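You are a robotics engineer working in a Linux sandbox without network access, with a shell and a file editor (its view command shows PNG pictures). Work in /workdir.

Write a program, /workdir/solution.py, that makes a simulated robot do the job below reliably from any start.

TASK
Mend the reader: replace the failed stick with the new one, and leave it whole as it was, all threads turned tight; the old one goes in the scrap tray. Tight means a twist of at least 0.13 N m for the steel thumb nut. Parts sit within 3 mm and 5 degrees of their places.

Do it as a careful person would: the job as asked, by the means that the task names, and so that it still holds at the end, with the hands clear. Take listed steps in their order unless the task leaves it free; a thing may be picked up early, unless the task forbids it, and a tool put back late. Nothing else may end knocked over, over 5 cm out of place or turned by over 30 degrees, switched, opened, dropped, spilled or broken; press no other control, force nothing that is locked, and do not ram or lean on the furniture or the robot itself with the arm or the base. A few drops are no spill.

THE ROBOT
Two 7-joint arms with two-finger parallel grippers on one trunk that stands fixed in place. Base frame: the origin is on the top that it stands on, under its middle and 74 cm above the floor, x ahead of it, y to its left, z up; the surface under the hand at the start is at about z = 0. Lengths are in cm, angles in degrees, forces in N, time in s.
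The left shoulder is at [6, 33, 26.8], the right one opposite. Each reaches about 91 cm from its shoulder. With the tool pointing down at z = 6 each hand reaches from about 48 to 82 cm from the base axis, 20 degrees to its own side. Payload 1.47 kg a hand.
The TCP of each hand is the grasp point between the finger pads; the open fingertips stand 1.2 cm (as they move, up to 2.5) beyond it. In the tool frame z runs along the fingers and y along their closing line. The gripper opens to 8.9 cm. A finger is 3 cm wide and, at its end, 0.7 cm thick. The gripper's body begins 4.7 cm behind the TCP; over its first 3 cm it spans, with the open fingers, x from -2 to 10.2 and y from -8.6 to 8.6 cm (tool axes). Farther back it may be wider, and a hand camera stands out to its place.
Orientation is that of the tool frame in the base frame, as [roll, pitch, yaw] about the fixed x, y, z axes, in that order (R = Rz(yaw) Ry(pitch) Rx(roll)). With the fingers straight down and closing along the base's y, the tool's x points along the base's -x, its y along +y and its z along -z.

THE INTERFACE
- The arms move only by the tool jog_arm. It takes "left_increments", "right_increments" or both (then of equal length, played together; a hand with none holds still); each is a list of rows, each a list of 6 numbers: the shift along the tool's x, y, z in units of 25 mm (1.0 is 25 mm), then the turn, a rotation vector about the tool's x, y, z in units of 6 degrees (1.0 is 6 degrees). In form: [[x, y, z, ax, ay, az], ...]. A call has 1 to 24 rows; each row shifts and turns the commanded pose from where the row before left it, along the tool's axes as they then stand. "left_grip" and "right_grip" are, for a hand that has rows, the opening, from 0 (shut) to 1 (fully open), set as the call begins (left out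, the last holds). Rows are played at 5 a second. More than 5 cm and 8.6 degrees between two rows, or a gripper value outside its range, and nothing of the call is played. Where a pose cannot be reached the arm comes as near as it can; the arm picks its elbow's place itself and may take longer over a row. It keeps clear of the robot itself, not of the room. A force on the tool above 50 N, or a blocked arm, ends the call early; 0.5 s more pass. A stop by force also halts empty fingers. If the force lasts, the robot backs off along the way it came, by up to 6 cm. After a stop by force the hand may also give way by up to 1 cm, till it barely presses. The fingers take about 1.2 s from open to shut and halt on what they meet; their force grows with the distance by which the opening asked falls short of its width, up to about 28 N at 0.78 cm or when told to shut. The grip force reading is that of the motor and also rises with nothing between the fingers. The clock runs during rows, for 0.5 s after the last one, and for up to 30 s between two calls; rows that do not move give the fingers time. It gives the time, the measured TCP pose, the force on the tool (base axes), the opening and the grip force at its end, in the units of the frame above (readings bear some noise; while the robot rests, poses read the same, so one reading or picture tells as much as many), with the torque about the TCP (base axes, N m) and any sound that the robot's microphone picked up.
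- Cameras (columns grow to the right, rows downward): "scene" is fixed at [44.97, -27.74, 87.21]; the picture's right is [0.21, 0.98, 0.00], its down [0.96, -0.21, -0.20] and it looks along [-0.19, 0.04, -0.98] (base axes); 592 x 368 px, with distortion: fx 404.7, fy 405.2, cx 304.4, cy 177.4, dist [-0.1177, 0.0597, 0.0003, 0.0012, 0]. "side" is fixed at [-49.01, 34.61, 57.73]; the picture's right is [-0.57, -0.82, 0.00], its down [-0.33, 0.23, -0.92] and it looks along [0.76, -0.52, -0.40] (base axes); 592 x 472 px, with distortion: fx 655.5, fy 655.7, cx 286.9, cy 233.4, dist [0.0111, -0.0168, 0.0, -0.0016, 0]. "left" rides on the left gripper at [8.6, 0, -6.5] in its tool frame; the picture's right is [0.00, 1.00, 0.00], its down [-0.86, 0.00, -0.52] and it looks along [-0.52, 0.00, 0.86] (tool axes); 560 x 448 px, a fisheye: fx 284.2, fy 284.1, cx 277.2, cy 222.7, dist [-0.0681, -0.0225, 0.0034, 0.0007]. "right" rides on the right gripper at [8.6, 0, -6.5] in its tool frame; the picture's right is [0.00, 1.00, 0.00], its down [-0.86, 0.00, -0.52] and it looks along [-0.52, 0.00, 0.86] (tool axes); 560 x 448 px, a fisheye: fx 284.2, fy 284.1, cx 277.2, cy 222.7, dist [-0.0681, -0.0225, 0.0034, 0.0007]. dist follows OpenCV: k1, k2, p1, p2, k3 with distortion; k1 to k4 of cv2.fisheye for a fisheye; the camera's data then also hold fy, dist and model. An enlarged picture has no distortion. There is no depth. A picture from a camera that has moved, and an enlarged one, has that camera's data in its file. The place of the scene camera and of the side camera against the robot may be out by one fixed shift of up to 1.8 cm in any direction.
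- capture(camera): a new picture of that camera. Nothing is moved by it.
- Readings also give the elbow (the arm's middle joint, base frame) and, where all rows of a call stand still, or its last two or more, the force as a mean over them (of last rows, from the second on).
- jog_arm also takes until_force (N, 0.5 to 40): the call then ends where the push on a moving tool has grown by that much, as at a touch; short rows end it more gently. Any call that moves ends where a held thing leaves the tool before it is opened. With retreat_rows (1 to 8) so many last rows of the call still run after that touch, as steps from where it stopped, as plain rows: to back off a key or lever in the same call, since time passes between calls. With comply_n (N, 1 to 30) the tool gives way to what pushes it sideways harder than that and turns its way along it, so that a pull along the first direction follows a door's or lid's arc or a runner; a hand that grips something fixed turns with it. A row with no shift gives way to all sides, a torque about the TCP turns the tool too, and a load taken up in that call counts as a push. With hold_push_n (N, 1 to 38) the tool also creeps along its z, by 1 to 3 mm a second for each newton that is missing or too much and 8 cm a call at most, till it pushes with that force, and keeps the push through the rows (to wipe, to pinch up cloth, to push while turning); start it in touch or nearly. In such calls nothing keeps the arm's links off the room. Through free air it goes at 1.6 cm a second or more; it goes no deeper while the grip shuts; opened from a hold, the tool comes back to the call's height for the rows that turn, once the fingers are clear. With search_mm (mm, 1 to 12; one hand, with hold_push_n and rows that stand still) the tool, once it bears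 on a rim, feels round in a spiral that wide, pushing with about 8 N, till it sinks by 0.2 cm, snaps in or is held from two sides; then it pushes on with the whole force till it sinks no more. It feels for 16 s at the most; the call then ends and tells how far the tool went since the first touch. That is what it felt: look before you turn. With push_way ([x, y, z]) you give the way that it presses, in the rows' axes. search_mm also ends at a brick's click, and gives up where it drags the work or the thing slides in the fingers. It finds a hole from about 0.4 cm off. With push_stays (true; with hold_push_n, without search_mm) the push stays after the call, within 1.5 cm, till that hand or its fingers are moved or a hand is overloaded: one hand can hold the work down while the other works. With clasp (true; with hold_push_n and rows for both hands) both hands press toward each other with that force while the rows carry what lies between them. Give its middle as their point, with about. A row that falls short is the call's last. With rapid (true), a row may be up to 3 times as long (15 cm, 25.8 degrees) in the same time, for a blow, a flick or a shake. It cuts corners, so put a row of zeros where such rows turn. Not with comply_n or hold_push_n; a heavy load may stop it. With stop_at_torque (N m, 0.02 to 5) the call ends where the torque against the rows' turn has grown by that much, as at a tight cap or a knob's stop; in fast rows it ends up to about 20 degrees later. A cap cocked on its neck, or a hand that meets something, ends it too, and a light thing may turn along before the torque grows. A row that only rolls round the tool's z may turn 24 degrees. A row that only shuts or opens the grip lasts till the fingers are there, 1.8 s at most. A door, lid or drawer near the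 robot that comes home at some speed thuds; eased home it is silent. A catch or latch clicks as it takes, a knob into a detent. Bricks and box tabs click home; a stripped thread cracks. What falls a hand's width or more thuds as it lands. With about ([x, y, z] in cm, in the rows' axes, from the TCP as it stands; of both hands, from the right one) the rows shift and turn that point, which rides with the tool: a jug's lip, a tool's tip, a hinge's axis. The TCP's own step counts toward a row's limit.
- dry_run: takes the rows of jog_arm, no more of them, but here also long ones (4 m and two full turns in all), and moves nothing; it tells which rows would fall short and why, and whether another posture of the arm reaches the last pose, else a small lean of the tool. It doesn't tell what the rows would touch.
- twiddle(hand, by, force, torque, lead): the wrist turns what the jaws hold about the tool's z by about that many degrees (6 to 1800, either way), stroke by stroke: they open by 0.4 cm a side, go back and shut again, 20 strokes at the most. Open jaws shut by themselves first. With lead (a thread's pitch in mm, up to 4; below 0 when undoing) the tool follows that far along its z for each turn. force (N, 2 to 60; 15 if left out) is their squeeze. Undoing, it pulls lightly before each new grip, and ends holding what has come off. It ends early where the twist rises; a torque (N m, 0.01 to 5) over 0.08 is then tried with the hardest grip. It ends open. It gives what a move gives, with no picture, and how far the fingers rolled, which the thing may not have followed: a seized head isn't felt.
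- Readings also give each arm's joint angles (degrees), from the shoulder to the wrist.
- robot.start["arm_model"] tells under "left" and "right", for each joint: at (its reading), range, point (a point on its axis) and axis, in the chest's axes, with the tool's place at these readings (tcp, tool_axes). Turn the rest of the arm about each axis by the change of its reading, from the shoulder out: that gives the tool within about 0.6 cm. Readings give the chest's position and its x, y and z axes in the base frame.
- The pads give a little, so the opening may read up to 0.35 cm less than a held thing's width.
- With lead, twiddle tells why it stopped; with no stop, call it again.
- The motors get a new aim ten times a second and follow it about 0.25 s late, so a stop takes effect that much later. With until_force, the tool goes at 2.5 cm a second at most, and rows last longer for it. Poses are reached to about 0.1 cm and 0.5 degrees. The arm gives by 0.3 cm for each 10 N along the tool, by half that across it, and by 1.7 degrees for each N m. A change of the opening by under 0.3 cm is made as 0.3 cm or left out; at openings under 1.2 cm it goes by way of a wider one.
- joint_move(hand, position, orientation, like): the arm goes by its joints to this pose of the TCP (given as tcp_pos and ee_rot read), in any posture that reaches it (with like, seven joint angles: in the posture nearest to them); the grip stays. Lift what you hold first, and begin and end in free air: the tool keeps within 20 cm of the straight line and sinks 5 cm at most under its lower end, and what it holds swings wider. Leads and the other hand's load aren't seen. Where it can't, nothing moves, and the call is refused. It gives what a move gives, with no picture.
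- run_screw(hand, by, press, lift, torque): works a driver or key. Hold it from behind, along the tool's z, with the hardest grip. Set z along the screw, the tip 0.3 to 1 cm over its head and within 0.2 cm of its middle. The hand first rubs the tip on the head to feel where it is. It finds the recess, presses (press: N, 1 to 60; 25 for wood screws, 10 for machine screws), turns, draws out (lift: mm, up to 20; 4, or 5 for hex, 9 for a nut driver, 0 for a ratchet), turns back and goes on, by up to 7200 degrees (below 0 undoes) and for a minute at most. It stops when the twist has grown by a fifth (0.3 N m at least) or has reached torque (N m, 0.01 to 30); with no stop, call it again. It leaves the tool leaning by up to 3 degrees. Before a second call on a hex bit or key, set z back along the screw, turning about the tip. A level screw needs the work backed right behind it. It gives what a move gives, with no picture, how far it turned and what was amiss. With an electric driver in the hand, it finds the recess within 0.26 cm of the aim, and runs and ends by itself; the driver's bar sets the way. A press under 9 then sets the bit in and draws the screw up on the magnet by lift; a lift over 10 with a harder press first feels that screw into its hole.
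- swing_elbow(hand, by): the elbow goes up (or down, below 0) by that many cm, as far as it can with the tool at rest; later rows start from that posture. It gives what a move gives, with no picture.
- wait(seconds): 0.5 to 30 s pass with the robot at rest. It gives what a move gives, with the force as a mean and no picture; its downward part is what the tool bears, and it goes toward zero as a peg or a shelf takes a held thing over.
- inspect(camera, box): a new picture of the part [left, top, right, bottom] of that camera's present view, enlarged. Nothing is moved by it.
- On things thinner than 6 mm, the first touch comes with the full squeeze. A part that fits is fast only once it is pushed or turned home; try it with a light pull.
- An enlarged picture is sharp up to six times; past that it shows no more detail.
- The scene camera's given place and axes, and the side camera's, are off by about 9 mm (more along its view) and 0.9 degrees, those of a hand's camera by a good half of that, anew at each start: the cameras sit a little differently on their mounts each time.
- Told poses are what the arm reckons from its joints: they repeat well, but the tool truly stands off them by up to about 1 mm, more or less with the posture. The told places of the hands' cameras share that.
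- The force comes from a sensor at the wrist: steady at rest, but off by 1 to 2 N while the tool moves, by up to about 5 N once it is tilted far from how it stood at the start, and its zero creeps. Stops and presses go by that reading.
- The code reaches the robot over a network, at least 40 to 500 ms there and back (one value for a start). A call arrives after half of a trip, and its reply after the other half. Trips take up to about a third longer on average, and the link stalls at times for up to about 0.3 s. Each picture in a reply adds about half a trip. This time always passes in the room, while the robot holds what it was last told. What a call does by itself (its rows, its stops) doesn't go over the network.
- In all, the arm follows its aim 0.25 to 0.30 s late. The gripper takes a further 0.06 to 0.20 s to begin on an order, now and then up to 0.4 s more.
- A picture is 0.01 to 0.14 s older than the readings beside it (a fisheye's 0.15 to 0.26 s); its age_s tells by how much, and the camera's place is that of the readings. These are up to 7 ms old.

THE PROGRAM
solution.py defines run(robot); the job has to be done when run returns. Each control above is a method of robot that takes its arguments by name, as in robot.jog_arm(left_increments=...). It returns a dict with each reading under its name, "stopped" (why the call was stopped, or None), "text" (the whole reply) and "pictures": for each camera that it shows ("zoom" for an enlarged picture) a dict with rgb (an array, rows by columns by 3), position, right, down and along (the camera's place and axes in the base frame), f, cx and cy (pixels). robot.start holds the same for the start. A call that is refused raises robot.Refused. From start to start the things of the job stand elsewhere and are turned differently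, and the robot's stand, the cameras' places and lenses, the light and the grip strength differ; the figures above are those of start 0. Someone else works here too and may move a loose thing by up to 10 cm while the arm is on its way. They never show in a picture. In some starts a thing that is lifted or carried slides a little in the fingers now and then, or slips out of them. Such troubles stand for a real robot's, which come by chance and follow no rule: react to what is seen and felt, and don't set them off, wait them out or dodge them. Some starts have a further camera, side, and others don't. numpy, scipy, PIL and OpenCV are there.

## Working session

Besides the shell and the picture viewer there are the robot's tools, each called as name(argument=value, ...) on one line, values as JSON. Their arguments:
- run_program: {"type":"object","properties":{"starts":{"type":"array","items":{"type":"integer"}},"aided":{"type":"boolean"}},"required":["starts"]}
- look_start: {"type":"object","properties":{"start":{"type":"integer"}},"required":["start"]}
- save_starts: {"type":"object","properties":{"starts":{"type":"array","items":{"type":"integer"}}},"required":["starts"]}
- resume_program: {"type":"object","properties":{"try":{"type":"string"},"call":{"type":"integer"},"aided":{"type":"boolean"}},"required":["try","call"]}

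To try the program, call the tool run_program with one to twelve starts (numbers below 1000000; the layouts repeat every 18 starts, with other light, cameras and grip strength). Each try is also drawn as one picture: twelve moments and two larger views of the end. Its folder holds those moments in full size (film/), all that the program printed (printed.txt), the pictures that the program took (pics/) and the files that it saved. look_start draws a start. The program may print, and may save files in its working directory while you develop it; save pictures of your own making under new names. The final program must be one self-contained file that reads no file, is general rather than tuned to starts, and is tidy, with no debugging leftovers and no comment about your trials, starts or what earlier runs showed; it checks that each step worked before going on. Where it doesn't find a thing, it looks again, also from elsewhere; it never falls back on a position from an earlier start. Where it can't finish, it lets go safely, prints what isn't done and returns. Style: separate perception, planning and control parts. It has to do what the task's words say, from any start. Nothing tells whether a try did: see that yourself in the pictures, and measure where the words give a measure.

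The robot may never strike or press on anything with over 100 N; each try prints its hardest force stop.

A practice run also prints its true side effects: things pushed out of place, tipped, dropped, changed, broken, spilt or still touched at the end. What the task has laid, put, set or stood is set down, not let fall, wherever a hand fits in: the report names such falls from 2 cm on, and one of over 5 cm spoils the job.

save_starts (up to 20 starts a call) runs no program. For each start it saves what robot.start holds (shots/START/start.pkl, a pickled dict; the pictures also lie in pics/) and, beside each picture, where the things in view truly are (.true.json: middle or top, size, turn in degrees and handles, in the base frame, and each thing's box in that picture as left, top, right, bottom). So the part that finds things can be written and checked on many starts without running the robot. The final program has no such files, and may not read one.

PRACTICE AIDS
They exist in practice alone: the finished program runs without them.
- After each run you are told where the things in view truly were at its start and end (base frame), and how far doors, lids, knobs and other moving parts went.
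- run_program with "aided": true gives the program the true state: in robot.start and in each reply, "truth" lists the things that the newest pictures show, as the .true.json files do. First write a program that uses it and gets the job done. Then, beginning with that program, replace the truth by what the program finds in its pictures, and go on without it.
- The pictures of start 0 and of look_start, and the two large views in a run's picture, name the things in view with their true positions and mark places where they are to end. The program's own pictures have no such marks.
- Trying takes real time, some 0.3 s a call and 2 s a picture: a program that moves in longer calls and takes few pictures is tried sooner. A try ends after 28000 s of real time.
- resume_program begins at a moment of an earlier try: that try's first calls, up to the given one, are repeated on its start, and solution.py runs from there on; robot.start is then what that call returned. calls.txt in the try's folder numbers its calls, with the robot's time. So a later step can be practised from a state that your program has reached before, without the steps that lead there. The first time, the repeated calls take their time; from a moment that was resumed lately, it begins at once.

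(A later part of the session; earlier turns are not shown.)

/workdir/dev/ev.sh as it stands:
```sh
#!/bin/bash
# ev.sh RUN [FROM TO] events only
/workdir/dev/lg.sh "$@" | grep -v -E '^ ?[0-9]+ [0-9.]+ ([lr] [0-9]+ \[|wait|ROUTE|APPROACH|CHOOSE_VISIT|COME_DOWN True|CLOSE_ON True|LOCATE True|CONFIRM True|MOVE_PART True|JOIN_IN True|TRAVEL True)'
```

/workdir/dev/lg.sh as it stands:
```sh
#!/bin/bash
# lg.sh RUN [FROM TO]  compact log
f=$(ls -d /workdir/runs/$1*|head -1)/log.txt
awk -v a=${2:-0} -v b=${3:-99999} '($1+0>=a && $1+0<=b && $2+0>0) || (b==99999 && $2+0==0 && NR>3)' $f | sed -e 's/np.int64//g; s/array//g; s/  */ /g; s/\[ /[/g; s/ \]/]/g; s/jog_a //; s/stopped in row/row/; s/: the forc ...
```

View /workdir/dev/m.png

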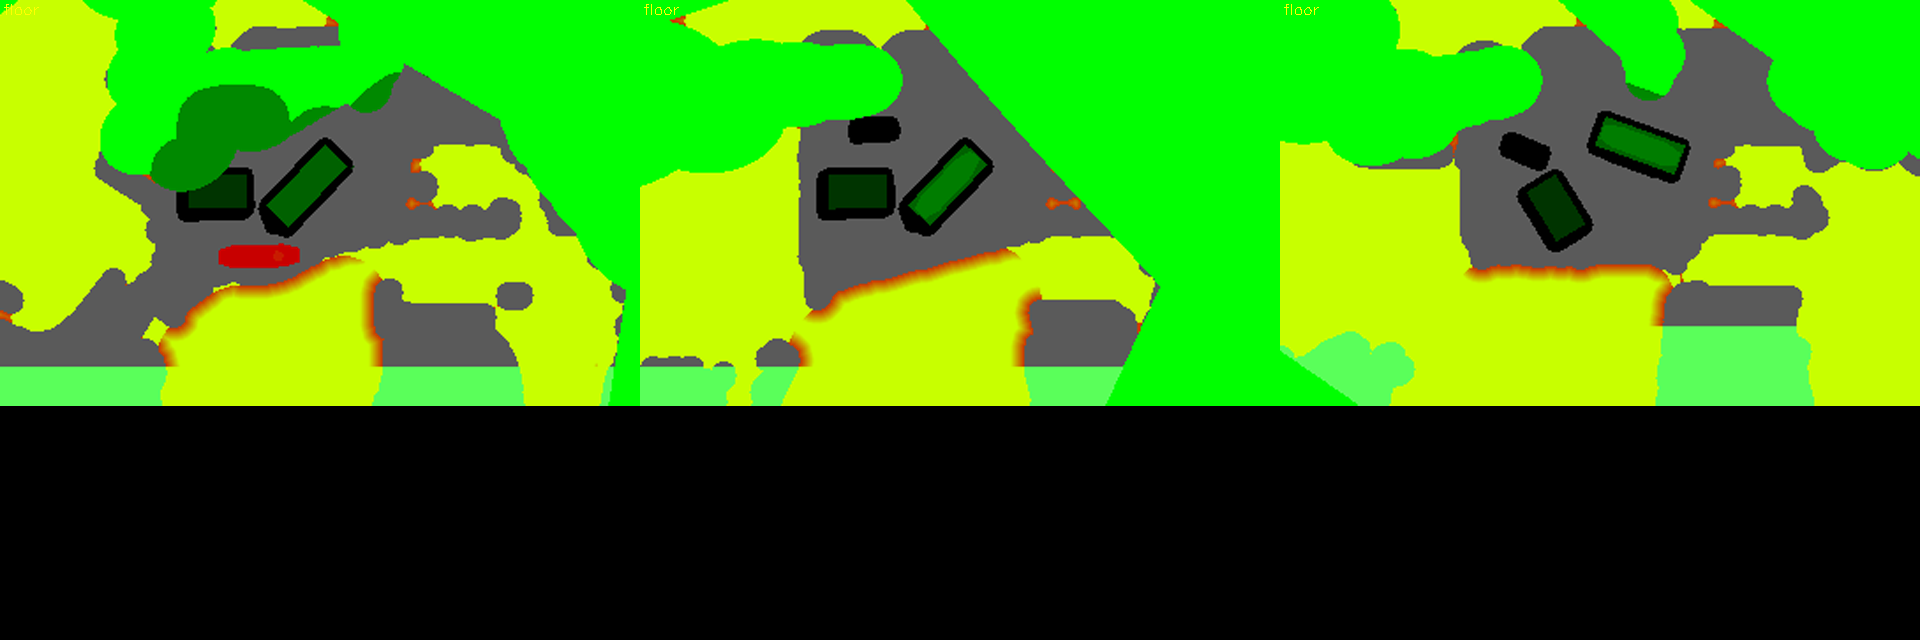

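```bash
cd /workdir && cat src/43_scout.py
```

```text
class Scout(Mover):
    """Looks for things, moving the cameras where it must."""

    SURE, CLEAR = 0.52, 0.74    # the ratings from which a thing counts as seen, and as seen beyond doubt
    READER_SLACK = (0, 0, 0.15, 0.3, 0.3, 0)

    def __init__(self, robot):
        super().__init__(robot)
        self.overhead = Camera(robot, "scene", doubt=3.0)
        self.overhead_pose = self.overhead.first.pose
        self.parking = Parking(self.arms, self.world, self.floor)
        self.fallen = {}    # the parts that lie anyhow, each with the views that showed it

    def view(self, arm, points=None):
        """A view from a hand, or from the overhead camera if there is no arm."""
        if arm is None:
            spheres = np.vstack([MAST[:-1]] + [each.chain.body(each.joints) for each in self.arms.values()])
            return self.overhead.view(self.overhead_pose, [Ball(ball[:3], ball[3] + 1.5) for ball in spheres], points)
        other = self.arms[other_hand(arm.name)]
        screens = [solid.grown(0.15) for solid in hand_solids(arm.pose, arm.opening)[:8]]
        if not other.at_rest:
            screens += [solid.grown(0.3) for solid in hand_solids(other.pose, other.opening)]
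        return arm.camera.view(arm.pose @ arm.mount, screens, points, arm.pose)

    def all_but(self, name):
        """The other things, made a little larger so that none, and so no twin, can be taken for this one."""
        return [solid.grown(0.15) for solid in self.world.solids(without=[name, *self.world.riders(name)])]

    def rate(self, arm, name, guess, focus=None):
        """Looks closely for a thing at about this pose."""
        shape, doubt = self.world.shape(name), (arm.camera if arm else self.overhead).doubt
        view = self.view(arm, frame_of(shape, guess, 1.3) if focus is None else around(focus, 6.5, 4.2, 1))
        slack = self.READER_SLACK if name == "reader" and arm else STILL
        ray = place_of(guess) - view.eye
        step = min(0.03 * np.linalg.norm(ray), 1.8)
        count = round(0.7 * doubt / step)
        if doubt:
            slack = (0, 0, 0.8 * step, 1, 1, 0)
        return best_of(identify(view, shape, shift(*k * step * unit(ray)) @ guess, self.all_but(name), slack)
                       for k in range(-count, count + 1))

    def sightings(self, arm, name, middle, reach):
        """Searches a whole picture for a thing and rates the likeliest places."""
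        shape = self.world.shape(name)
        for _, guess in search(self.view(arm), shape, middle, reach):
            if self.world.knows(name):      # of the ways round that look alike, it is the nearest
                change = wrap(yaw_of(self.world.pose(name)) - yaw_of(guess))
                guess = guess @ turn(z=180 * (abs(change) > 90) if shape.repeat else change)
            yield self.rate(arm, name, guess)

    def note(self, name, sightings):
        """Takes the first clear sighting, or else the best one if that is good enough; gives its rating or 0."""
        best = Sighting(0.0, None)
        for sighting in sightings:
            best = best_of([best, sighting])
            if best.rating > self.CLEAR:
                break
        if best.rating < self.SURE:
            return 0.0
        self.world.put(name, best.pose)
        return best.rating

    def spot(self, arm, name, middle, reach):
        return self.note(name, self.sightings(arm, name, middle, reach))

    def tour(self, places, height):
        """Brings an empty hand over each of the places that one can reach; yields its arm and the place."""
        for place in places:
            with contextlib.suppress(Unreachable):
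                yield self.hover_over(place, height), place

    def find(self, arm, name):
        """Looks for a thing that is not where it was: nearby, from higher up, then all over the table."""
        last = self.world.pose(name)
        for height in (14, 22, 30):
            if arm.pose[2, 3] < height:
                arm.glide([lifted(arm.pose, height)])
            if self.spot(arm, name, place_of(last), 14):
                return
        if name in GRASPS and not arm.load:
            raise Dropped(f"the {name} is not where it was")
        self.discover(name)

    def discover(self, name):
        """Searches the table about the reader: from above, then with the hands where that left doubt."""
        self.clear_view()
        middle = place_of(self.world.pose("reader")) if self.world.knows("reader") else np.array([28.0, -14.0, 0.0])
        rating = self.spot(None, name, middle, 40)
        if rating < self.CLEAR:
            places = ([place_of(self.world.pose(name))] if rating else []) + self.floor.least_known(middle)
            if not any(self.spot(arm, name, place, 18) for arm, place in self.tour(places, 27)):
                raise Failure(f"the {name} is nowhere to be seen")
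        self.world.put(name, levelled(self.world.pose(name)))

    def locate(self, arm, name, focus=None):
        """Notes where a thing, with all that rides on it, is now; true if about where it was thought."""
        name = self.world.root(name)
        before = self.world.pose(name)
        if name in self.fallen:     # two views agree on it already, and glare may pale it in this one
            if not self.follow_fallen(arm, name, [before], self.fallen[name][:2], 0.55 * self.SURE):
                raise Dropped(f"the {name} is not where it fell")
        else:
            rating, pose = self.rate(arm, name, levelled(before), focus)
            here = Sighting(rating * (1.25 if near(name, before, pose, 0.6, 3) else 1), pose)   # it is likely there
            if not self.note(name, itertools.chain([here], self.sightings(arm, name, place_of(before), 12))):
                self.find(arm, name)
                return False
        return near(name, before, self.world.pose(name), 1.3, 8)

    def refit(self, arm, name, spans, *wider):
        """Looks how a part sits in its place or in the fingers; tells whether it was seen there.

        spans: how far to search.
        wider: further searches, each as its middle, its spans and the margin by which its fit has to be better.
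        """
        guess, others = self.world.pose(name), self.world.solids(without=[name])
        shape = FALLEN_SHAPES[name] if name in self.fallen else SHAPES[name]
        view = self.view(arm, frame_of(shape, guess, 0.7))
        slack, best = (0.03, 0.03, 0.03, 0.3, 0.3, 0.3 * bool(shape.repeat)), Sighting(0.0, None)
        for middle, each, margin in ((STILL, spans, 1), *wider):
            if best.rating * margin < 1:
                rating, pose = best_fit(view, shape, nudge(guess, middle), each, slack, others)
                best = best_of([best, Sighting(rating / margin * (rating > self.SURE), pose)])
        if best.rating:
            self.world.move(name, best.pose)
        return bool(best.rating)

    def candidates(self, arm, name, middle):
        """The three likeliest spots where a part may lie anyhow, each as its sightings and the close view."""
        shape, whole, spots = FALLEN_SHAPES[name], self.view(arm), []
        tops = self.floor.grid.grown(self.floor.terrain(self.world, without=[name]), shape.radius + 1)
        height_at = functools.partial(self.floor.grid.read, tops)
        for rough in distinct(whole, shape, search_fallen(whole, name, middle, 11, height_at, 4)):
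            view = self.view(arm, frame_of(shape, rough, 2.2))
            sightings = best_first(fit_fallen([view], shape, guess, self.all_but(name), self.planner.random)
                                   for guess in [rough] + search_fallen(view, name, place_of(rough), 2.5, height_at, 1))
            if sightings[0].rating > self.SURE:
                spots.append((sightings, view))
        return sorted(spots, key=lambda spot: -spot[0][0].rating)[:3]

    def follow_fallen(self, arm, name, guesses, views, enough):
        """Adds a view to the earlier ones of a fallen part; notes the part if they all agree, and tells so."""
        shape = FALLEN_SHAPES[name]
        views = [*views, self.view(arm, frame_of(shape, guesses[0], 2.2))]
        rating, pose = best_of(fit_fallen(views, shape, guess, self.all_but(name), self.planner.random)
                               for guess in guesses)
        if rating > enough:
            self.world.put(name, pose)
            self.fallen[name] = views
        return rating > enough

    def second_look(self, name, sightings, view):
        """Looks at such a spot from other sides; tells whether the part is there."""
        guesses = [sighting.pose for sighting in sightings]
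        for side, enough in ((1, self.CLEAR), (-1, (self.CLEAR + self.SURE) / 2), (1.6, self.SURE)):
            with contextlib.suppress(Unreachable):
                arm = self.hover_over(place_of(guesses[0]), 12, yaw_of(view.tool) + side * np.array([70, 100, 130]))
                if self.follow_fallen(arm, name, guesses, [view], enough):
                    return True
        return False

    def find_fallen(self, name):
        """Looks for a part that lies anyhow, from all sides and then farther off, until two views agree on it."""
        world, last = self.world, self.world.pose(name)
        for arm in self.arms.values():
            if arm.pose[2, 3] < 13:
                arm.glide([lifted(arm.pose, 13)], 1.5)
        offsets = np.vstack([[0, 0], polygon(0, 0, 6, 3), polygon(0, 0, 16, 6), polygon(0, 0, 30, 10)])
        if not any(self.second_look(name, *spot) for arm, place in self.tour(last[:2, 3] + offsets, 16)
                   for spot in self.candidates(arm, name, place)):
            raise Failure(f"the {name} is nowhere to be seen")
        if name in NUTS and world.pose(name)[:3, 2] @ last[:3, 2] < -0.5:      # its two faces look alike
            self.turn_over(name)
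        if self.parking.lies_free(name):
            world.put(name, levelled(world.pose(name)))
            del self.fallen[name]

    def turn_over(self, nut):
        """Notes that a nut is the other way up than was thought."""
        self.world.move(nut, self.world.pose(nut) @ aslant(nut, 180))

    def map_table(self):
        self.clear_view()
        self.floor.forget()
        self.floor.update(self.view(None), self.world)

    def align_overhead(self):
        """Corrects the overhead camera's place by the reader, which the hands have measured."""
        self.clear_view()
        measured = self.world.pose("reader")
        if self.spot(None, "reader", place_of(measured), 6):
            seen = flat(*place_of(self.world.pose("reader")), yaw_of(self.world.pose("reader")))
            if near("reader", measured, seen, 6, 3):
                self.overhead_pose, self.overhead.doubt = measured @ inverse(seen) @ self.overhead_pose, 0.0
        self.world.put("reader", measured)

    def calibrate(self, arm):
        """Finds how the hand's camera sits on the hand, from five views of the reader."""
        for _ in range(4):
            stations = self.planner.calibration_poses(arm.name, self.world.pose("reader"))
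            self.travel(arm, raised(stations[0], 6), stations[0])
            if not self.spot(arm, "reader", place_of(self.world.pose("reader")), 7):
                self.find(arm, "reader")
                continue
            shape, pose = self.world.shape("reader"), self.world.pose("reader")
            views, poses = [], []
            for station in self.planner.calibration_poses(arm.name, pose):
                if not self.travel(arm, self.planner.cleared(arm.name, station)):
                    continue
                view = self.view(arm, frame_of(shape, pose, 1.5))
                fit = fit_shape([view], shape, pose, (1.6, 1.6, 1.2, 0, 0, 2.5), (0, 0, 0, 1, 1, 0))
                if fit.found > self.SURE:
                    views.append(view)
                    poses.append(fit.pose)
                    pose = flat(*place_of(fit.pose), yaw_of(fit.pose))
            if len(views) >= 4:
                mount, pose, miss = fit_mount(views, shape, poses, arm.mount)
                if miss < 0.9:
                    arm.mount, arm.camera.doubt = mount, 0.0
                    self.world.put("reader", pose)
                    return
        raise Failure(f"the {arm.name} camera could not be calibrated")
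```

```bash
cd /workdir && dev/ev.sh 053_start180 30 75 | cut -c1-170; echo ...; grep -n -E "SET_DOWN False|MOVE_PART False|BLOCKED|STOP" runs/053_start180/log.txt | grep -v -E "torque|push on|touch" | cut -c1-200 | head; n=$(grep -m1 "SET_DOWN False" runs/053_start180/log.txt | awk '{print $1}'); awk -v n=$n '$1>n-7 && $1<n+2' runs/053_start180/log.txt | cut -c1-220
```

```text
 32 73.8 RATE reader left 0.90 [30.41 -15.45 -0.49] yaw 136.6 moved [0.18 -0.13 -0.49 0.4 0.23 0.59] 
 42 91.7 MOUNT 5 [0.25 -0.22 -0.64 -0.41 0.12 0.21] miss 0.20 [29.97 -15.57 0] 136.46 
 44 102.9 joint l 1 [0 0 0 0 0 0] -> [-35.58, 56.97, 33.95] [-180.0, 0.1, 150.1] F [-0.7, 0.4, -0.1] T [-0.06, -0.1, 0.01] w 8.88 q [-136 0 -14 98 0 82 0] 
 47 105.0 RATE reader None 0.91 [30.7 -15.66 0.35] yaw 136.4 moved [0.27 -0.03 0.35 -0.33 0.52 0.37] 
 49 105.0 RATE tray None 0.99 [31.21 -35.63 0] yaw 91.0 moved [-0.16 -0.13 0 0 0 -0.98] 
 49 105.0 DISCOVER tray
 51 105.0 RATE new stick None 0.00 [69.27 -6.72 0] yaw 121.7 moved [0.64 0.21 0 0 0 1.68] 
 52 105.0 RATE new stick None 0.00 [53.76 -6.19 0] yaw -59.9 moved [-0.1 -0.19 0 0 0 -3.87] 
 53 105.0 RATE new stick None 0.00 [66.81 0.3 0] yaw -1.3 moved [-0.36 -0.53 0 0 0 -1.31] 
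 55 117.8 joint r 1 [0 0 0 0 0 0] -> [30.22, -15.32, 34.02] [179.8, -0.2, -135.0] F [0.1, 0.2, 0.1] T [-0.02, 0.02, 0.0] w 8.88 q [3 -38 23 129 14 88 155] 
 58 120.1 RATE new stick right 0.00 [46.53 0.39 0] yaw 34.1 moved [-0.13 0.27 0 0 0 2.11] 
 59 120.1 RATE new stick right 0.00 [24. -12.8 0] yaw -48.4 moved [0.17 0.15 0 0 0 -0.37] 
 60 120.1 RATE new stick right 0.00 [32.1 -30.1 0] yaw 1.0 moved [0.72 -0.73 0 0 0 0.98] 
 63 127.4 RATE new stick right 0.44 [17.2 -32.52 0] yaw -86.4 moved [0.04 -0.03 0 0 0 177.6] 
 64 127.4 RATE new stick right 0.00 [19.57 -32.35 0] yaw -89.8 moved [-0.43 -0.19 0 0 0 -1.85] 
 65 127.4 RATE new stick right 0.00 [19.56 -31.41 0] yaw -89.8 moved [0.63 -0.04 0 0 0 -1.81] 
 68 135.7 RATE new stick right 0.00 [29.97 -15.97 0] yaw 136.0 moved [0 0 0 0 0 0] 
 69 135.7 RATE new stick right 0.00 [23.51 -12.86 0] yaw 107.2 moved [0.94 0.04 0 0 0 3.24] 
 70 135.7 RATE new stick right 0.00 [32.33 -21.68 0] yaw 136.7 moved [0.24 -0.18 0 0 0 0.65] 
 70 135.7 FAIL in choose_visit no hand reaches there
 73 140.8 RATE new stick right 1.00 [17.17 -32.52 0] yaw -86.3 moved [-0.45 0.21 0 0 0 1.66] 
 73 140.8 DISCOVER new stick cpu 9.7
...
349: 205  382.9   jog_a l 15 [ 0.01 -0.01  1.31  0.03 -0.02  0.02] force=3.5 -> [24.93, -23.5, 2.9] [179.9, 0.9, 16.6] F [-0.2, 0.0, 0.2] T [-0.07, -0.05, 0.0] w 2.2   STOP stopped in row 10 (left han
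494: 329  591.7   jog_a l 14 [ 0.01  0.    1.29 -0.    0.05 -0.05] force=3.5 -> [45.91, -22.16, 2.82] [-179.9, 0.7, -163.9] F [-0.1, 0.5, 0.4] T [-0.12, -0.04, 0.02] w 2.2   STOP stopped in row 9 (lef
545: 349  638.0   jog_a r 8 [ 0.01 -0.01  2.48  0.04  0.01 -0.07] force=5 -> [46.02, -26.44, 4.42] [180.0, 0.7, -88.7] F [0.1, 0.5, 0.2] T [-0.02, 0.03, 0.01] w 4.8   STOP stopped in row 8 (right hand
547: 350  639.2 SET_DOWN False cpu 0.0
549: 351  640.4 MOVE_PART False cpu 3.9
558: 357  655.5   jog_a r 14 [-0.    0.01  1.29 -0.04  0.03  0.01] force=3.5 -> [20.43, 2.01, 3.39] [-179.7, -0.1, -43.5] F [0.2, 0.1, 0.4] T [-0.11, -0.02, -0.02] w 4.8   STOP stopped in row 8 (right
588: 373  683.9   jog_a r 14 [ 0.01 -0.    1.29  0.06 -0.02  0.04] force=3.5 -> [33.87, 0.53, 2.54] [179.9, 0.1, -43.4] F [0.0, 0.4, -0.4] T [-0.07, -0.03, 0.01] w 4.36   STOP stopped in row 8 (right 
639: 392  720.4   jog_a r 9 [ 0.51 -0.04  0.97  0.01  0.   -0.07] force=4 -> [30.88, -16.53, 5.06] [179.9, 26.9, -43.8] F [0.4, 0.2, 1.0] T [-0.05, 0.05, 0.04] w 0.0   STOP stopped in row 8 (right han
689: 421  773.9   jog_a l 11 [ 0.22 -0.    0.8   0.    0.    0.  ] force=4.5 -> [25.95, -23.24, 5.02] [180.0, 14.9, 16.5] F [-0.6, 1.1, -0.3] T [-0.21, -0.05, 0.05] w 1.48   STOP stopped in row 8 (lef
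762: 449  835.7   jog_a r 9 [ 0.56  0.01  0.95 -0.09  0.03 -0.01] force=4 -> [37.48, -19.72, 4.05] [-179.7, 30.2, -43.6] F [0.3, 0.4, 1.0] T [-0.06, 0.04, 0.04] w 0.0   STOP stopped in row 8 (right ha
 344  627.4   jog_a r 1 [0. 0. 0. 0. 0. 0.] grip=3.8 -> [29.86, -15.53, 6.02] [-179.7, 0.0, -43.6] F [0.3, 0.3, 0.1] T [-0.03, 0.02, 0.01] w 4.8   
 344  627.4 CLOSE_ON True cpu 0.0
 345  630.0   jog_a r 10 [-0.   -0.02 -2.23  0.16  0.02  0.04] force=9 -> [29.78, -15.56, 8.25] [-179.7, 0.0, -43.6] F [0.3, 0.4, -0.4] T [-0.06, 0.04, 0.0] w 4.8   
 345  630.0 ROUTE ('right', array([ 45.9 , -26.53,   6.45]), 'top 8.3 cost 0.0') cpu 0.1
 345  630.0 APPROACH (array([ 10., -14.,  -0., 114.,  -0.,  81.,  98.]), '0.0') cpu 0.1
 346  634.5   jog_a r 18 [ 16.97 -10.06   1.81  -0.31   0.15  44.98] -> [45.86, -26.57, 6.44] [180.0, 0.2, -88.3] F [0.3, 0.2, -0.2] T [-0.02, 0.04, 0.0] w 4.8 q [ 16   5  -7 142   2  33  96]  
 346  634.5 TRAVEL True cpu 0.2
 347  634.5 REFIT hood on right True rating 0.96 moved [-0.03  0.04  0.01  0.02  0.19  0.  ] 
 348  635.9   jog_a r 2 [-0.03 -0.05  0.    0.03 -0.12  0.09] -> [45.91, -26.49, 6.37] [179.9, 0.2, -88.8] F [0.3, 0.3, -0.4] T [-0.04, 0.04, 0.0] w 4.8   
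 349  638.0   jog_a r 8 [ 0.01 -0.01  2.48  0.04  0.01 -0.07] force=5 -> [46.02, -26.44, 4.42] [180.0, 0.7, -88.7] F [0.1, 0.5, 0.2] T [-0.02, 0.03, 0.01] w 4.8   STOP stopped in row 8 (right hand): the force on the tool
 350  639.2   wait ([-0.4, 0.6, -0.4], [-0.11, -0.07, 0.02]) ([0.1, 0.4, -0.1], [-0.04, 0.03, 0.01]) 
 350  639.2 SET_DOWN False cpu 0.0
 351  640.4   jog_a r 3 [-0.03  0.   -2.5   0.    0.    0.  ] -> [46.0, -26.47, 6.94] [180.0, 0.6, -88.7] F [0.3, 0.3, -0.4] T [-0.04, 0.04, 0.0] w 4.8   
 351  640.4 MOVE_PART False cpu 3.9
 351  640.4 ROUTE ('right', array([20.35,  2.  ,  6.44]), 'top 8.5 cost 0.2') cpu 0.1
 351  640.4 APPROACH (array([ 69., -19.,  -1., 118.,  -1.,  81., 112.]), '0.0') cpu 0.1
```

```bash
cd /workdir && dev/ev.sh 053_start185 449 551 | grep -v FALLEN | cut -c1-170 | head -50
```

```text
 449 1057.4 REFIT old stick on tray True rating 1.00 moved [0 0 0.04 -0.01 0.31 -0.04] 
 449 1057.4 ===== 10 lay the new stick in
 451 1070.6 joint r 1 [0 0 0 0 0 0] -> [-35.56, -56.93, 34.01] [-180.0, 0.0, -150.0] F [0.3, 0.2, -0.4] T [-0.01, 0.05, -0.01] w 3.2 q [-134 0 -16 98 0 82 0] 
 455 1087.7 joint l 1 [0 0 0 0 0 0] -> [17.77, -13.53, 33.96] [179.8, 0.2, 65.9] F [-0.3, 0.2, 0.1] T [-0.03, -0.06, 0.01] w 3.2 q [70 0 5 99 0 81 142] 
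 457 1092.4 RATE new stick left 0.17 [21.51 -28.78 0] yaw 65.2 moved [-0.86 -0.76 0 0 0 179.2] 
 459 1092.4 RATE new stick left 1.00 [18.86 -34.61 0] yaw -114.4 moved [0.13 0.05 0 0 0 -2.41] 
 459 1092.4 LOCATE MOVED cpu 1.2
 462 1100.3 RATE new stick left 1.00 [18.89 -34.58 0] yaw -114.4 moved [-0.05 0.02 0 0 0 0.04] 
 464 1105.5 COME_DOWN False
 469 1120.4 joint l 1 [0 0 0 0 0 0] -> [15.31, -14.09, 33.98] [180.0, 0.1, -114.3] F [-0.5, 0.3, -0.4] T [-0.06, -0.09, 0.01] w 3.2 q [67 0 12 98 0 82 -35] 
 472 1128.4 joint l 1 [0 0 0 0 0 0] -> [15.2, -14.09, 34.01] [-179.8, 0.0, -114.3] F [-0.2, 0.1, -0.2] T [-0.04, -0.04, 0.02] w 3.2 q [66 0 14 98 0 81 -35] 
 475 1136.6 joint l 1 [0 0 0 0 0 0] -> [15.29, -14.09, 34.03] [-179.9, -0.1, -114.1] F [-0.6, -0.1, -0.2] T [0.0, -0.11, 0.01] w 3.2 q [64 0 15 98 0 81 -35] 
 476 1139.2 TRAVEL BLOCKED cpu 2.6
 480 1147.8 joint l 1 [0 0 0 0 0 0] -> [15.31, -14.13, 33.95] [-179.8, -0.1, -114.2] F [-0.4, 0.2, -0.4] T [-0.05, -0.07, 0.01] w 3.2 q [63 0 16 98 0 81 -35] 
 483 1155.7 joint l 1 [0 0 0 0 0 0] -> [15.25, -14.05, 34.02] [-179.9, -0.3, -114.4] F [-0.1, 0.3, -0.4] T [-0.06, -0.03, 0.0] w 3.2 q [61 0 18 99 0 81 -36] 
 484 1158.3 TRAVEL BLOCKED cpu 1.8
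 484 1158.3 FAIL in choose_visit no hand reaches there
 486 1168.3 joint l 1 [0 0 0 0 0 0] -> [-35.61, 56.99, 33.92] [-180.0, 0.1, 150.0] F [-0.4, -0.3, -0.5] T [0.04, -0.07, 0.01] w 3.2 q [-137 0 -13 98 0 82 0] 
 490 1182.8 joint r 1 [0 0 0 0 0 0] -> [35.88, -35.27, 34.05] [179.9, -0.2, -114.5] F [-0.1, -0.2, -0.7] T [0.05, -0.01, -0.01] w 3.2 q [42 -7 -41 104 175 -81 -64] 
 492 1187.6 RATE new stick right 0.99 [18.86 -34.58 0] yaw -114.6 moved [0.02 -0.03 0 0 0 -0.21] 
 494 1192.5 COME_DOWN False
 496 1196.0 FAIL in choose_visit no hand reaches there
 500 1212.2 joint r 1 [0 0 0 0 0 0] -> [35.95, -35.34, 33.99] [179.8, 0.1, 65.4] F [0.2, 0.0, -0.8] T [0.02, 0.04, -0.01] w 3.2 q [39 -7 -39 104 175 -81 116] 
 502 1217.0 RATE new stick right 1.00 [18.87 -34.57 0] yaw -114.6 moved [-0.02 0.01 0 0 0 0.02] 
 504 1222.0 COME_DOWN False
 506 1225.1 FAIL in choose_visit no hand reaches there
 506 1225.1 FAIL in choose_visit no hand reaches there
 506 1225.1 FAIL in move_part no hand reaches there
 506 1225.1 PRINT Trouble: no hand reaches there; trying another way.
 506 1225.1 FAIL in choose_visit no hand reaches there
 506 1225.1 FAIL in choose_visit no hand reaches there
 506 1225.1 FAIL in move_part no hand reaches there
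 506 1225.1 PRINT Trouble: no hand reaches there; trying another way.
 509 1242.0 joint r 1 [0 0 0 0 0 0] -> [35.89, -36.51, 34.01] [-179.8, -0.1, 90.0] F [0.1, 0.2, -0.5] T [-0.01, 0.02, 0.0] w 2.52 q [76 -65 -43 125 -40 108 -49] 
 511 1246.7 RATE new stick right 0.99 [18.85 -34.57 0] yaw -114.5 moved [0.01 -0.02 0 0 0 0.09] 
 525 1293.2 joint r 1 [0 0 0 0 0 0] -> [-35.62, -57.01, 33.99] [-180.0, -0.1, -150.1] F [0.0, 0.1, -1.0] T [0.0, 0.01, 0.0] w 3.2 q [-134 0 -16 98 0 81 0] 
 528 1305.1 joint l 1 [0 0 0 0 0 0] -> [19.55, -13.1, 33.98] [-180.0, -0.1, -95.0] F [-0.2, 0.2, -0.2] T [-0.04, -0.05, 0.01] w 3.2 q [56 0 18 98 0 81 -21] 
 530 1309.7 DRAG ('new stick',) cpu 16.8
 533 1318.3 RATE new stick left 1.00 [24.86 -31.19 0] yaw -114.4 moved [0 0 0 0 0 0.02] 
 539 1335.6 RATE reader left 0.98 [20.98 -3.64 -0.01] yaw -109.8 moved [-0.06 -0.02 -0.01 -0.01 0.1 0.14] 
 540 1335.6 REFIT new stick on left True rating 0.99 moved [-0.01 -0.02 -0.01 -0.01 -0.07 0] 
 546 1352.5 THREAD_ON True
 547 1354.0 SLIDE_ON True
 550 1357.6 RATE reader left 0.84 [21.02 -3.64 -0.04] yaw -110.2 moved [-0.01 0.04 -0.04 -0.3 -0.03 -0.32] 
 551 1357.6 REFIT new stick on reader True rating 1.00 moved [0.03 0.01 0.04 0.01 -0.12 0.12] 
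 551 1357.6 ===== 11 push the new stick home
 551 1357.6 CHOOSE_PAIR ('left', 24, 0)
```

```bash
cd /workdir && awk '$1>=372 && $1<=1026' runs/053_start184/log.txt | grep -E "PRINT|FIND_FALLEN|MOVE_PART|CLOSE_ON|COME_DOWN False|SET_DOWN|SLIDE_ON|REFIT|CONFIRM|FALLEN plug [23] 0.[5-9]|DRAG|BLOCKED" | cut -c1-150 | head -120
```

```text
 375  681.6 PRINT Trouble: the plug slipped out of the fingers; looking for it.
 387  705.6 FALLEN plug 2 0.94 [31.64 10.91  2.09] yaw -3.2 lean 90.1 
 387  705.6 FIND_FALLEN plug cpu 17.0
 395  729.2 CLOSE_ON True cpu 0.0
 399  739.3 REFIT plug on left True rating 0.92 moved [-0.   -0.05  0.01 -0.01  0.06 -0.  ] 
 402  745.2 SET_DOWN True cpu 0.0
 413  765.1 FALLEN plug 2 0.58 [ 20.55 -22.96   0.74] yaw 178.6 lean 90.1 
 417  779.8 FALLEN plug 2 0.91 [ 20.56 -22.97   0.78] yaw 178.3 lean 89.9 
 417  779.8 FIND_FALLEN plug cpu 13.2
 417  779.8 CONFIRM False cpu 13.2
 417  779.8 MOVE_PART False cpu 17.7
 422  799.9 FALLEN plug 3 0.90 [ 20.57 -22.97   0.78] yaw 0.5 lean 89.9 
 425  806.5 CLOSE_ON True cpu 0.0
 428  814.7 REFIT plug on left True rating 0.85 moved [ 0.01 -0.05 -0.03  0.01  0.58 -0.  ] 
 432  821.6 SET_DOWN True cpu 0.0
 443  840.3 FALLEN plug 2 0.58 [ 16.96 -17.49   0.77] yaw 57.7 lean 90.0 
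 449  861.0 FALLEN plug 2 0.86 [ 16.99 -17.48   0.83] yaw 39.1 lean 91.2 
 449  861.0 FIND_FALLEN plug cpu 14.2
 449  861.0 CONFIRM False cpu 14.2
 449  861.0 MOVE_PART False cpu 18.9
 454  880.8 FALLEN plug 3 0.84 [ 16.96 -17.49   0.76] yaw 73.5 lean 91.5 
 457  886.9 CLOSE_ON True cpu 0.0
 460  895.1 REFIT plug on left True rating 0.88 moved [ 0.02 -0.04  0.02  0.02 -1.07 -0.  ] 
 464  902.0 SET_DOWN True cpu 0.0
 478  932.0 FALLEN plug 2 0.50 [ 20.45 -24.36   0.97] yaw 176.4 lean 91.2 
 482  946.9 FALLEN plug 2 0.61 [ 20.46 -24.39   0.87] yaw 178.2 lean 90.0 
 494  977.5 FALLEN plug 2 0.51 [ 20.47 -24.37   0.9 ] yaw 167.4 lean 90.8 
 497  989.7 FALLEN plug 2 0.92 [ 20.39 -24.39   0.77] yaw 0.1 lean 90.6 
 497  989.7 FIND_FALLEN plug cpu 32.4
 497  989.7 CONFIRM False cpu 32.4
 497  989.7 MOVE_PART False cpu 36.7
 509 1028.2 COME_DOWN False cpu 0.0
 519 1062.8 FALLEN plug 3 0.51 [ 20.39 -24.39   0.77] yaw -175.6 lean 90.6 
 522 1069.4 CLOSE_ON True cpu 0.0
 525 1077.6 REFIT plug on left True rating 0.85 moved [ 0.01 -0.04 -0.05  0.02  0.05  0.  ] 
 529 1084.4 SET_DOWN True cpu 0.0
 540 1104.1 FALLEN plug 2 0.93 [ 17.06 -17.47   0.83] yaw 59.0 lean 89.9 
 540 1104.1 FIND_FALLEN plug cpu 10.8
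 540 1104.1 CONFIRM False cpu 10.8
 540 1104.1 MOVE_PART False cpu 21.9
 543 1113.9 FALLEN plug 3 0.85 [ 17.06 -17.47   0.8 ] yaw -132.8 lean 90.9 
 546 1120.4 CLOSE_ON True cpu 0.0
 549 1126.7 REFIT plug on left True rating 0.87 moved [ 0.03 -0.04 -0.02  0.01 -1.19  0.  ] 
 553 1134.0 SET_DOWN True cpu 0.0
 564 1154.8 FALLEN plug 2 0.60 [ 19.99 -24.04   0.77] yaw -19.0 lean 91.0 
 564 1154.8 FALLEN plug 2 0.56 [ 20.54 -23.92   1.56] yaw -169.2 lean 161.8 
 567 1166.9 FALLEN plug 2 0.71 [ 19.97 -24.08   0.87] yaw -64.7 lean 89.9 
 567 1166.9 FALLEN plug 2 0.55 [ 20.39 -23.94   1.22] yaw -164.6 lean 166.0 
 567 1166.9 FIND_FALLEN plug cpu 13.7
 567 1166.9 CONFIRM False cpu 13.7
 567 1166.9 MOVE_PART False cpu 17.8
 570 1178.2 FALLEN plug 3 0.72 [ 19.97 -24.07   0.83] yaw 156.0 lean 90.6 
 573 1184.6 CLOSE_ON True cpu 0.0
 576 1191.0 REFIT plug on left True rating 0.84 moved [ 0.04 -0.05  0.    0.01 -0.02  0.  ] 
 580 1198.0 SET_DOWN True cpu 0.0
 590 1217.8 FALLEN plug 2 0.93 [ 17.06 -17.42   0.75] yaw 68.1 lean 89.4 
 590 1217.8 FIND_FALLEN plug cpu 10.1
 590 1217.8 CONFIRM False cpu 10.1
 590 1217.8 MOVE_PART False cpu 14.0
 593 1229.4 FALLEN plug 3 0.74 [ 17.04 -17.43   0.7 ] yaw -39.3 lean 87.8 
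 596 1235.5 CLOSE_ON True cpu 0.0
 599 1242.0 REFIT plug on left True rating 0.87 moved [-0.02 -0.04 -0.04  0.01  1.22 -0.  ] 
 603 1249.3 SET_DOWN True cpu 0.0
 614 1269.8 FALLEN plug 2 0.93 [ 20.03 -24.24   0.83] yaw -62.6 lean 89.6 
 614 1269.8 FALLEN plug 2 0.58 [ 20.59 -24.08   1.56] yaw 178.3 lean 162.7 
 614 1269.8 FALLEN plug 2 0.53 [ 20.84 -23.73   0.51] yaw -15.5 lean 21.1 
 614 1269.8 FIND_FALLEN plug cpu 10.9
 614 1269.8 CONFIRM False cpu 10.9
 614 1269.8 MOVE_PART False cpu 15.3
 617 1278.7 FALLEN plug 3 0.92 [ 20.03 -24.25   0.81] yaw 108.3 lean 89.7 
 620 1285.0 CLOSE_ON True cpu 0.0
 623 1291.4 REFIT plug on left True rating 0.88 moved [ 0.03 -0.05 -0.05  0.03  0.71  0.  ] 
 627 1298.5 SET_DOWN True cpu 0.0
 638 1319.5 FALLEN plug 2 0.66 [ 17.13 -18.82   0.72] yaw 43.6 lean 90.9 
 641 1331.6 FALLEN plug 2 0.95 [ 17.15 -18.82   0.8 ] yaw -131.8 lean 89.8 
 641 1331.6 FIND_FALLEN plug cpu 14.1
 641 1331.6 CONFIRM False cpu 14.1
 641 1331.6 MOVE_PART False cpu 17.9
 644 1341.4 FALLEN plug 3 0.83 [ 17.15 -18.82   0.79] yaw 70.7 lean 90.8 
 647 1347.7 CLOSE_ON True cpu 0.0
 650 1354.2 REFIT plug on left True rating 0.92 moved [ 0.02 -0.05  0.01  0.02 -0.21  0.  ] 
 654 1361.1 SET_DOWN True cpu 0.0
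 664 1380.5 FALLEN plug 2 0.94 [ 21.44 -25.47   0.85] yaw 122.2 lean 89.6 
 664 1380.5 FALLEN plug 2 0.54 [ 22.03 -25.33   1.68] yaw -179.8 lean 161.6 
 664 1380.5 FALLEN plug 2 0.54 [ 22.18 -25.02   0.41] yaw 7.3 lean 16.9 
 664 1380.5 FIND_FALLEN plug cpu 9.7
 664 1380.5 CONFIRM False cpu 9.7
 664 1380.5 MOVE_PART False cpu 14.4
 667 1389.8 FALLEN plug 3 0.93 [ 21.44 -25.48   0.84] yaw 109.5 lean 89.6 
 670 1396.3 CLOSE_ON True cpu 0.0
 673 1402.1 REFIT plug on left True rating 0.80 moved [ 0.05 -0.04 -0.04  0.02  0.79 -0.  ] 
 677 1409.1 SET_DOWN True cpu 0.0
 690 1438.1 FALLEN plug 2 0.94 [ 18.58 -19.72   0.8 ] yaw -57.9 lean 90.6 
 690 1438.1 FIND_FALLEN plug cpu 10.9
 690 1438.1 CONFIRM False cpu 10.9
 690 1438.1 MOVE_PART False cpu 14.7
 695 1458.3 FALLEN plug 3 0.94 [ 18.58 -19.73   0.82] yaw 122.2 lean 90.2 
 698 1464.4 CLOSE_ON True cpu 0.0
 701 1469.9 REFIT plug on left True rating 0.88 moved [ 0.06 -0.04 -0.03  0.01  0.28 -0.  ] 
 705 1476.7 SET_DOWN True cpu 0.0
 716 1497.2 FALLEN plug 2 0.95 [ 21.5  -25.56   0.74] yaw 121.8 lean 89.1 
 716 1497.2 FALLEN plug 2 0.54 [ 22.32 -25.07   0.41] yaw 6.5 lean 17.5 
 716 1497.2 FALLEN plug 2 0.52 [ 22.32 -25.08   0.42] yaw -1.7 lean 17.4 
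 716 1497.2 FIND_FALLEN plug cpu 11.2
 716 1497.2 CONFIRM False cpu 11.2
 716 1497.2 MOVE_PART False cpu 15.7
 716 1497.2 PRINT Trouble: the plug does not go into its place; beginning the step again.
 720 1508.0 FALLEN plug 3 0.91 [ 21.5  -25.56   0.73] yaw -52.2 lean 88.8 
 723 1514.5 CLOSE_ON True cpu 0.0
 726 1519.7 REFIT plug on left True rating 0.81 moved [-0.01 -0.05 -0.06  0.02  0.54 -0.  ] 
 730 1527.0 SET_DOWN True cpu 0.0
 743 1557.1 FALLEN plug 2 0.95 [ 18.63 -19.71   0.81] yaw -57.7 lean 90.7 
 743 1557.1 FIND_FALLEN plug cpu 12.3
 743 1557.1 CONFIRM False cpu 12.3
 743 1557.1 MOVE_PART False cpu 16.8
 748 1578.9 FALLEN plug 3 0.93 [ 18.64 -19.74   0.81] yaw -64.8 lean 90.8 
 750 1584.5 COME_DOWN False cpu 0.0
 755 1593.4 FALLEN plug 3 0.93 [ 18.64 -19.72   0.79] yaw 118.3 lean 90.3 
 758 1600.2 CLOSE_ON True cpu 0.0
 761 1605.4 REFIT plug on left True rating 0.94 moved [-0.03 -0.04  0.01  0.01 -0.32  0.  ] 
```

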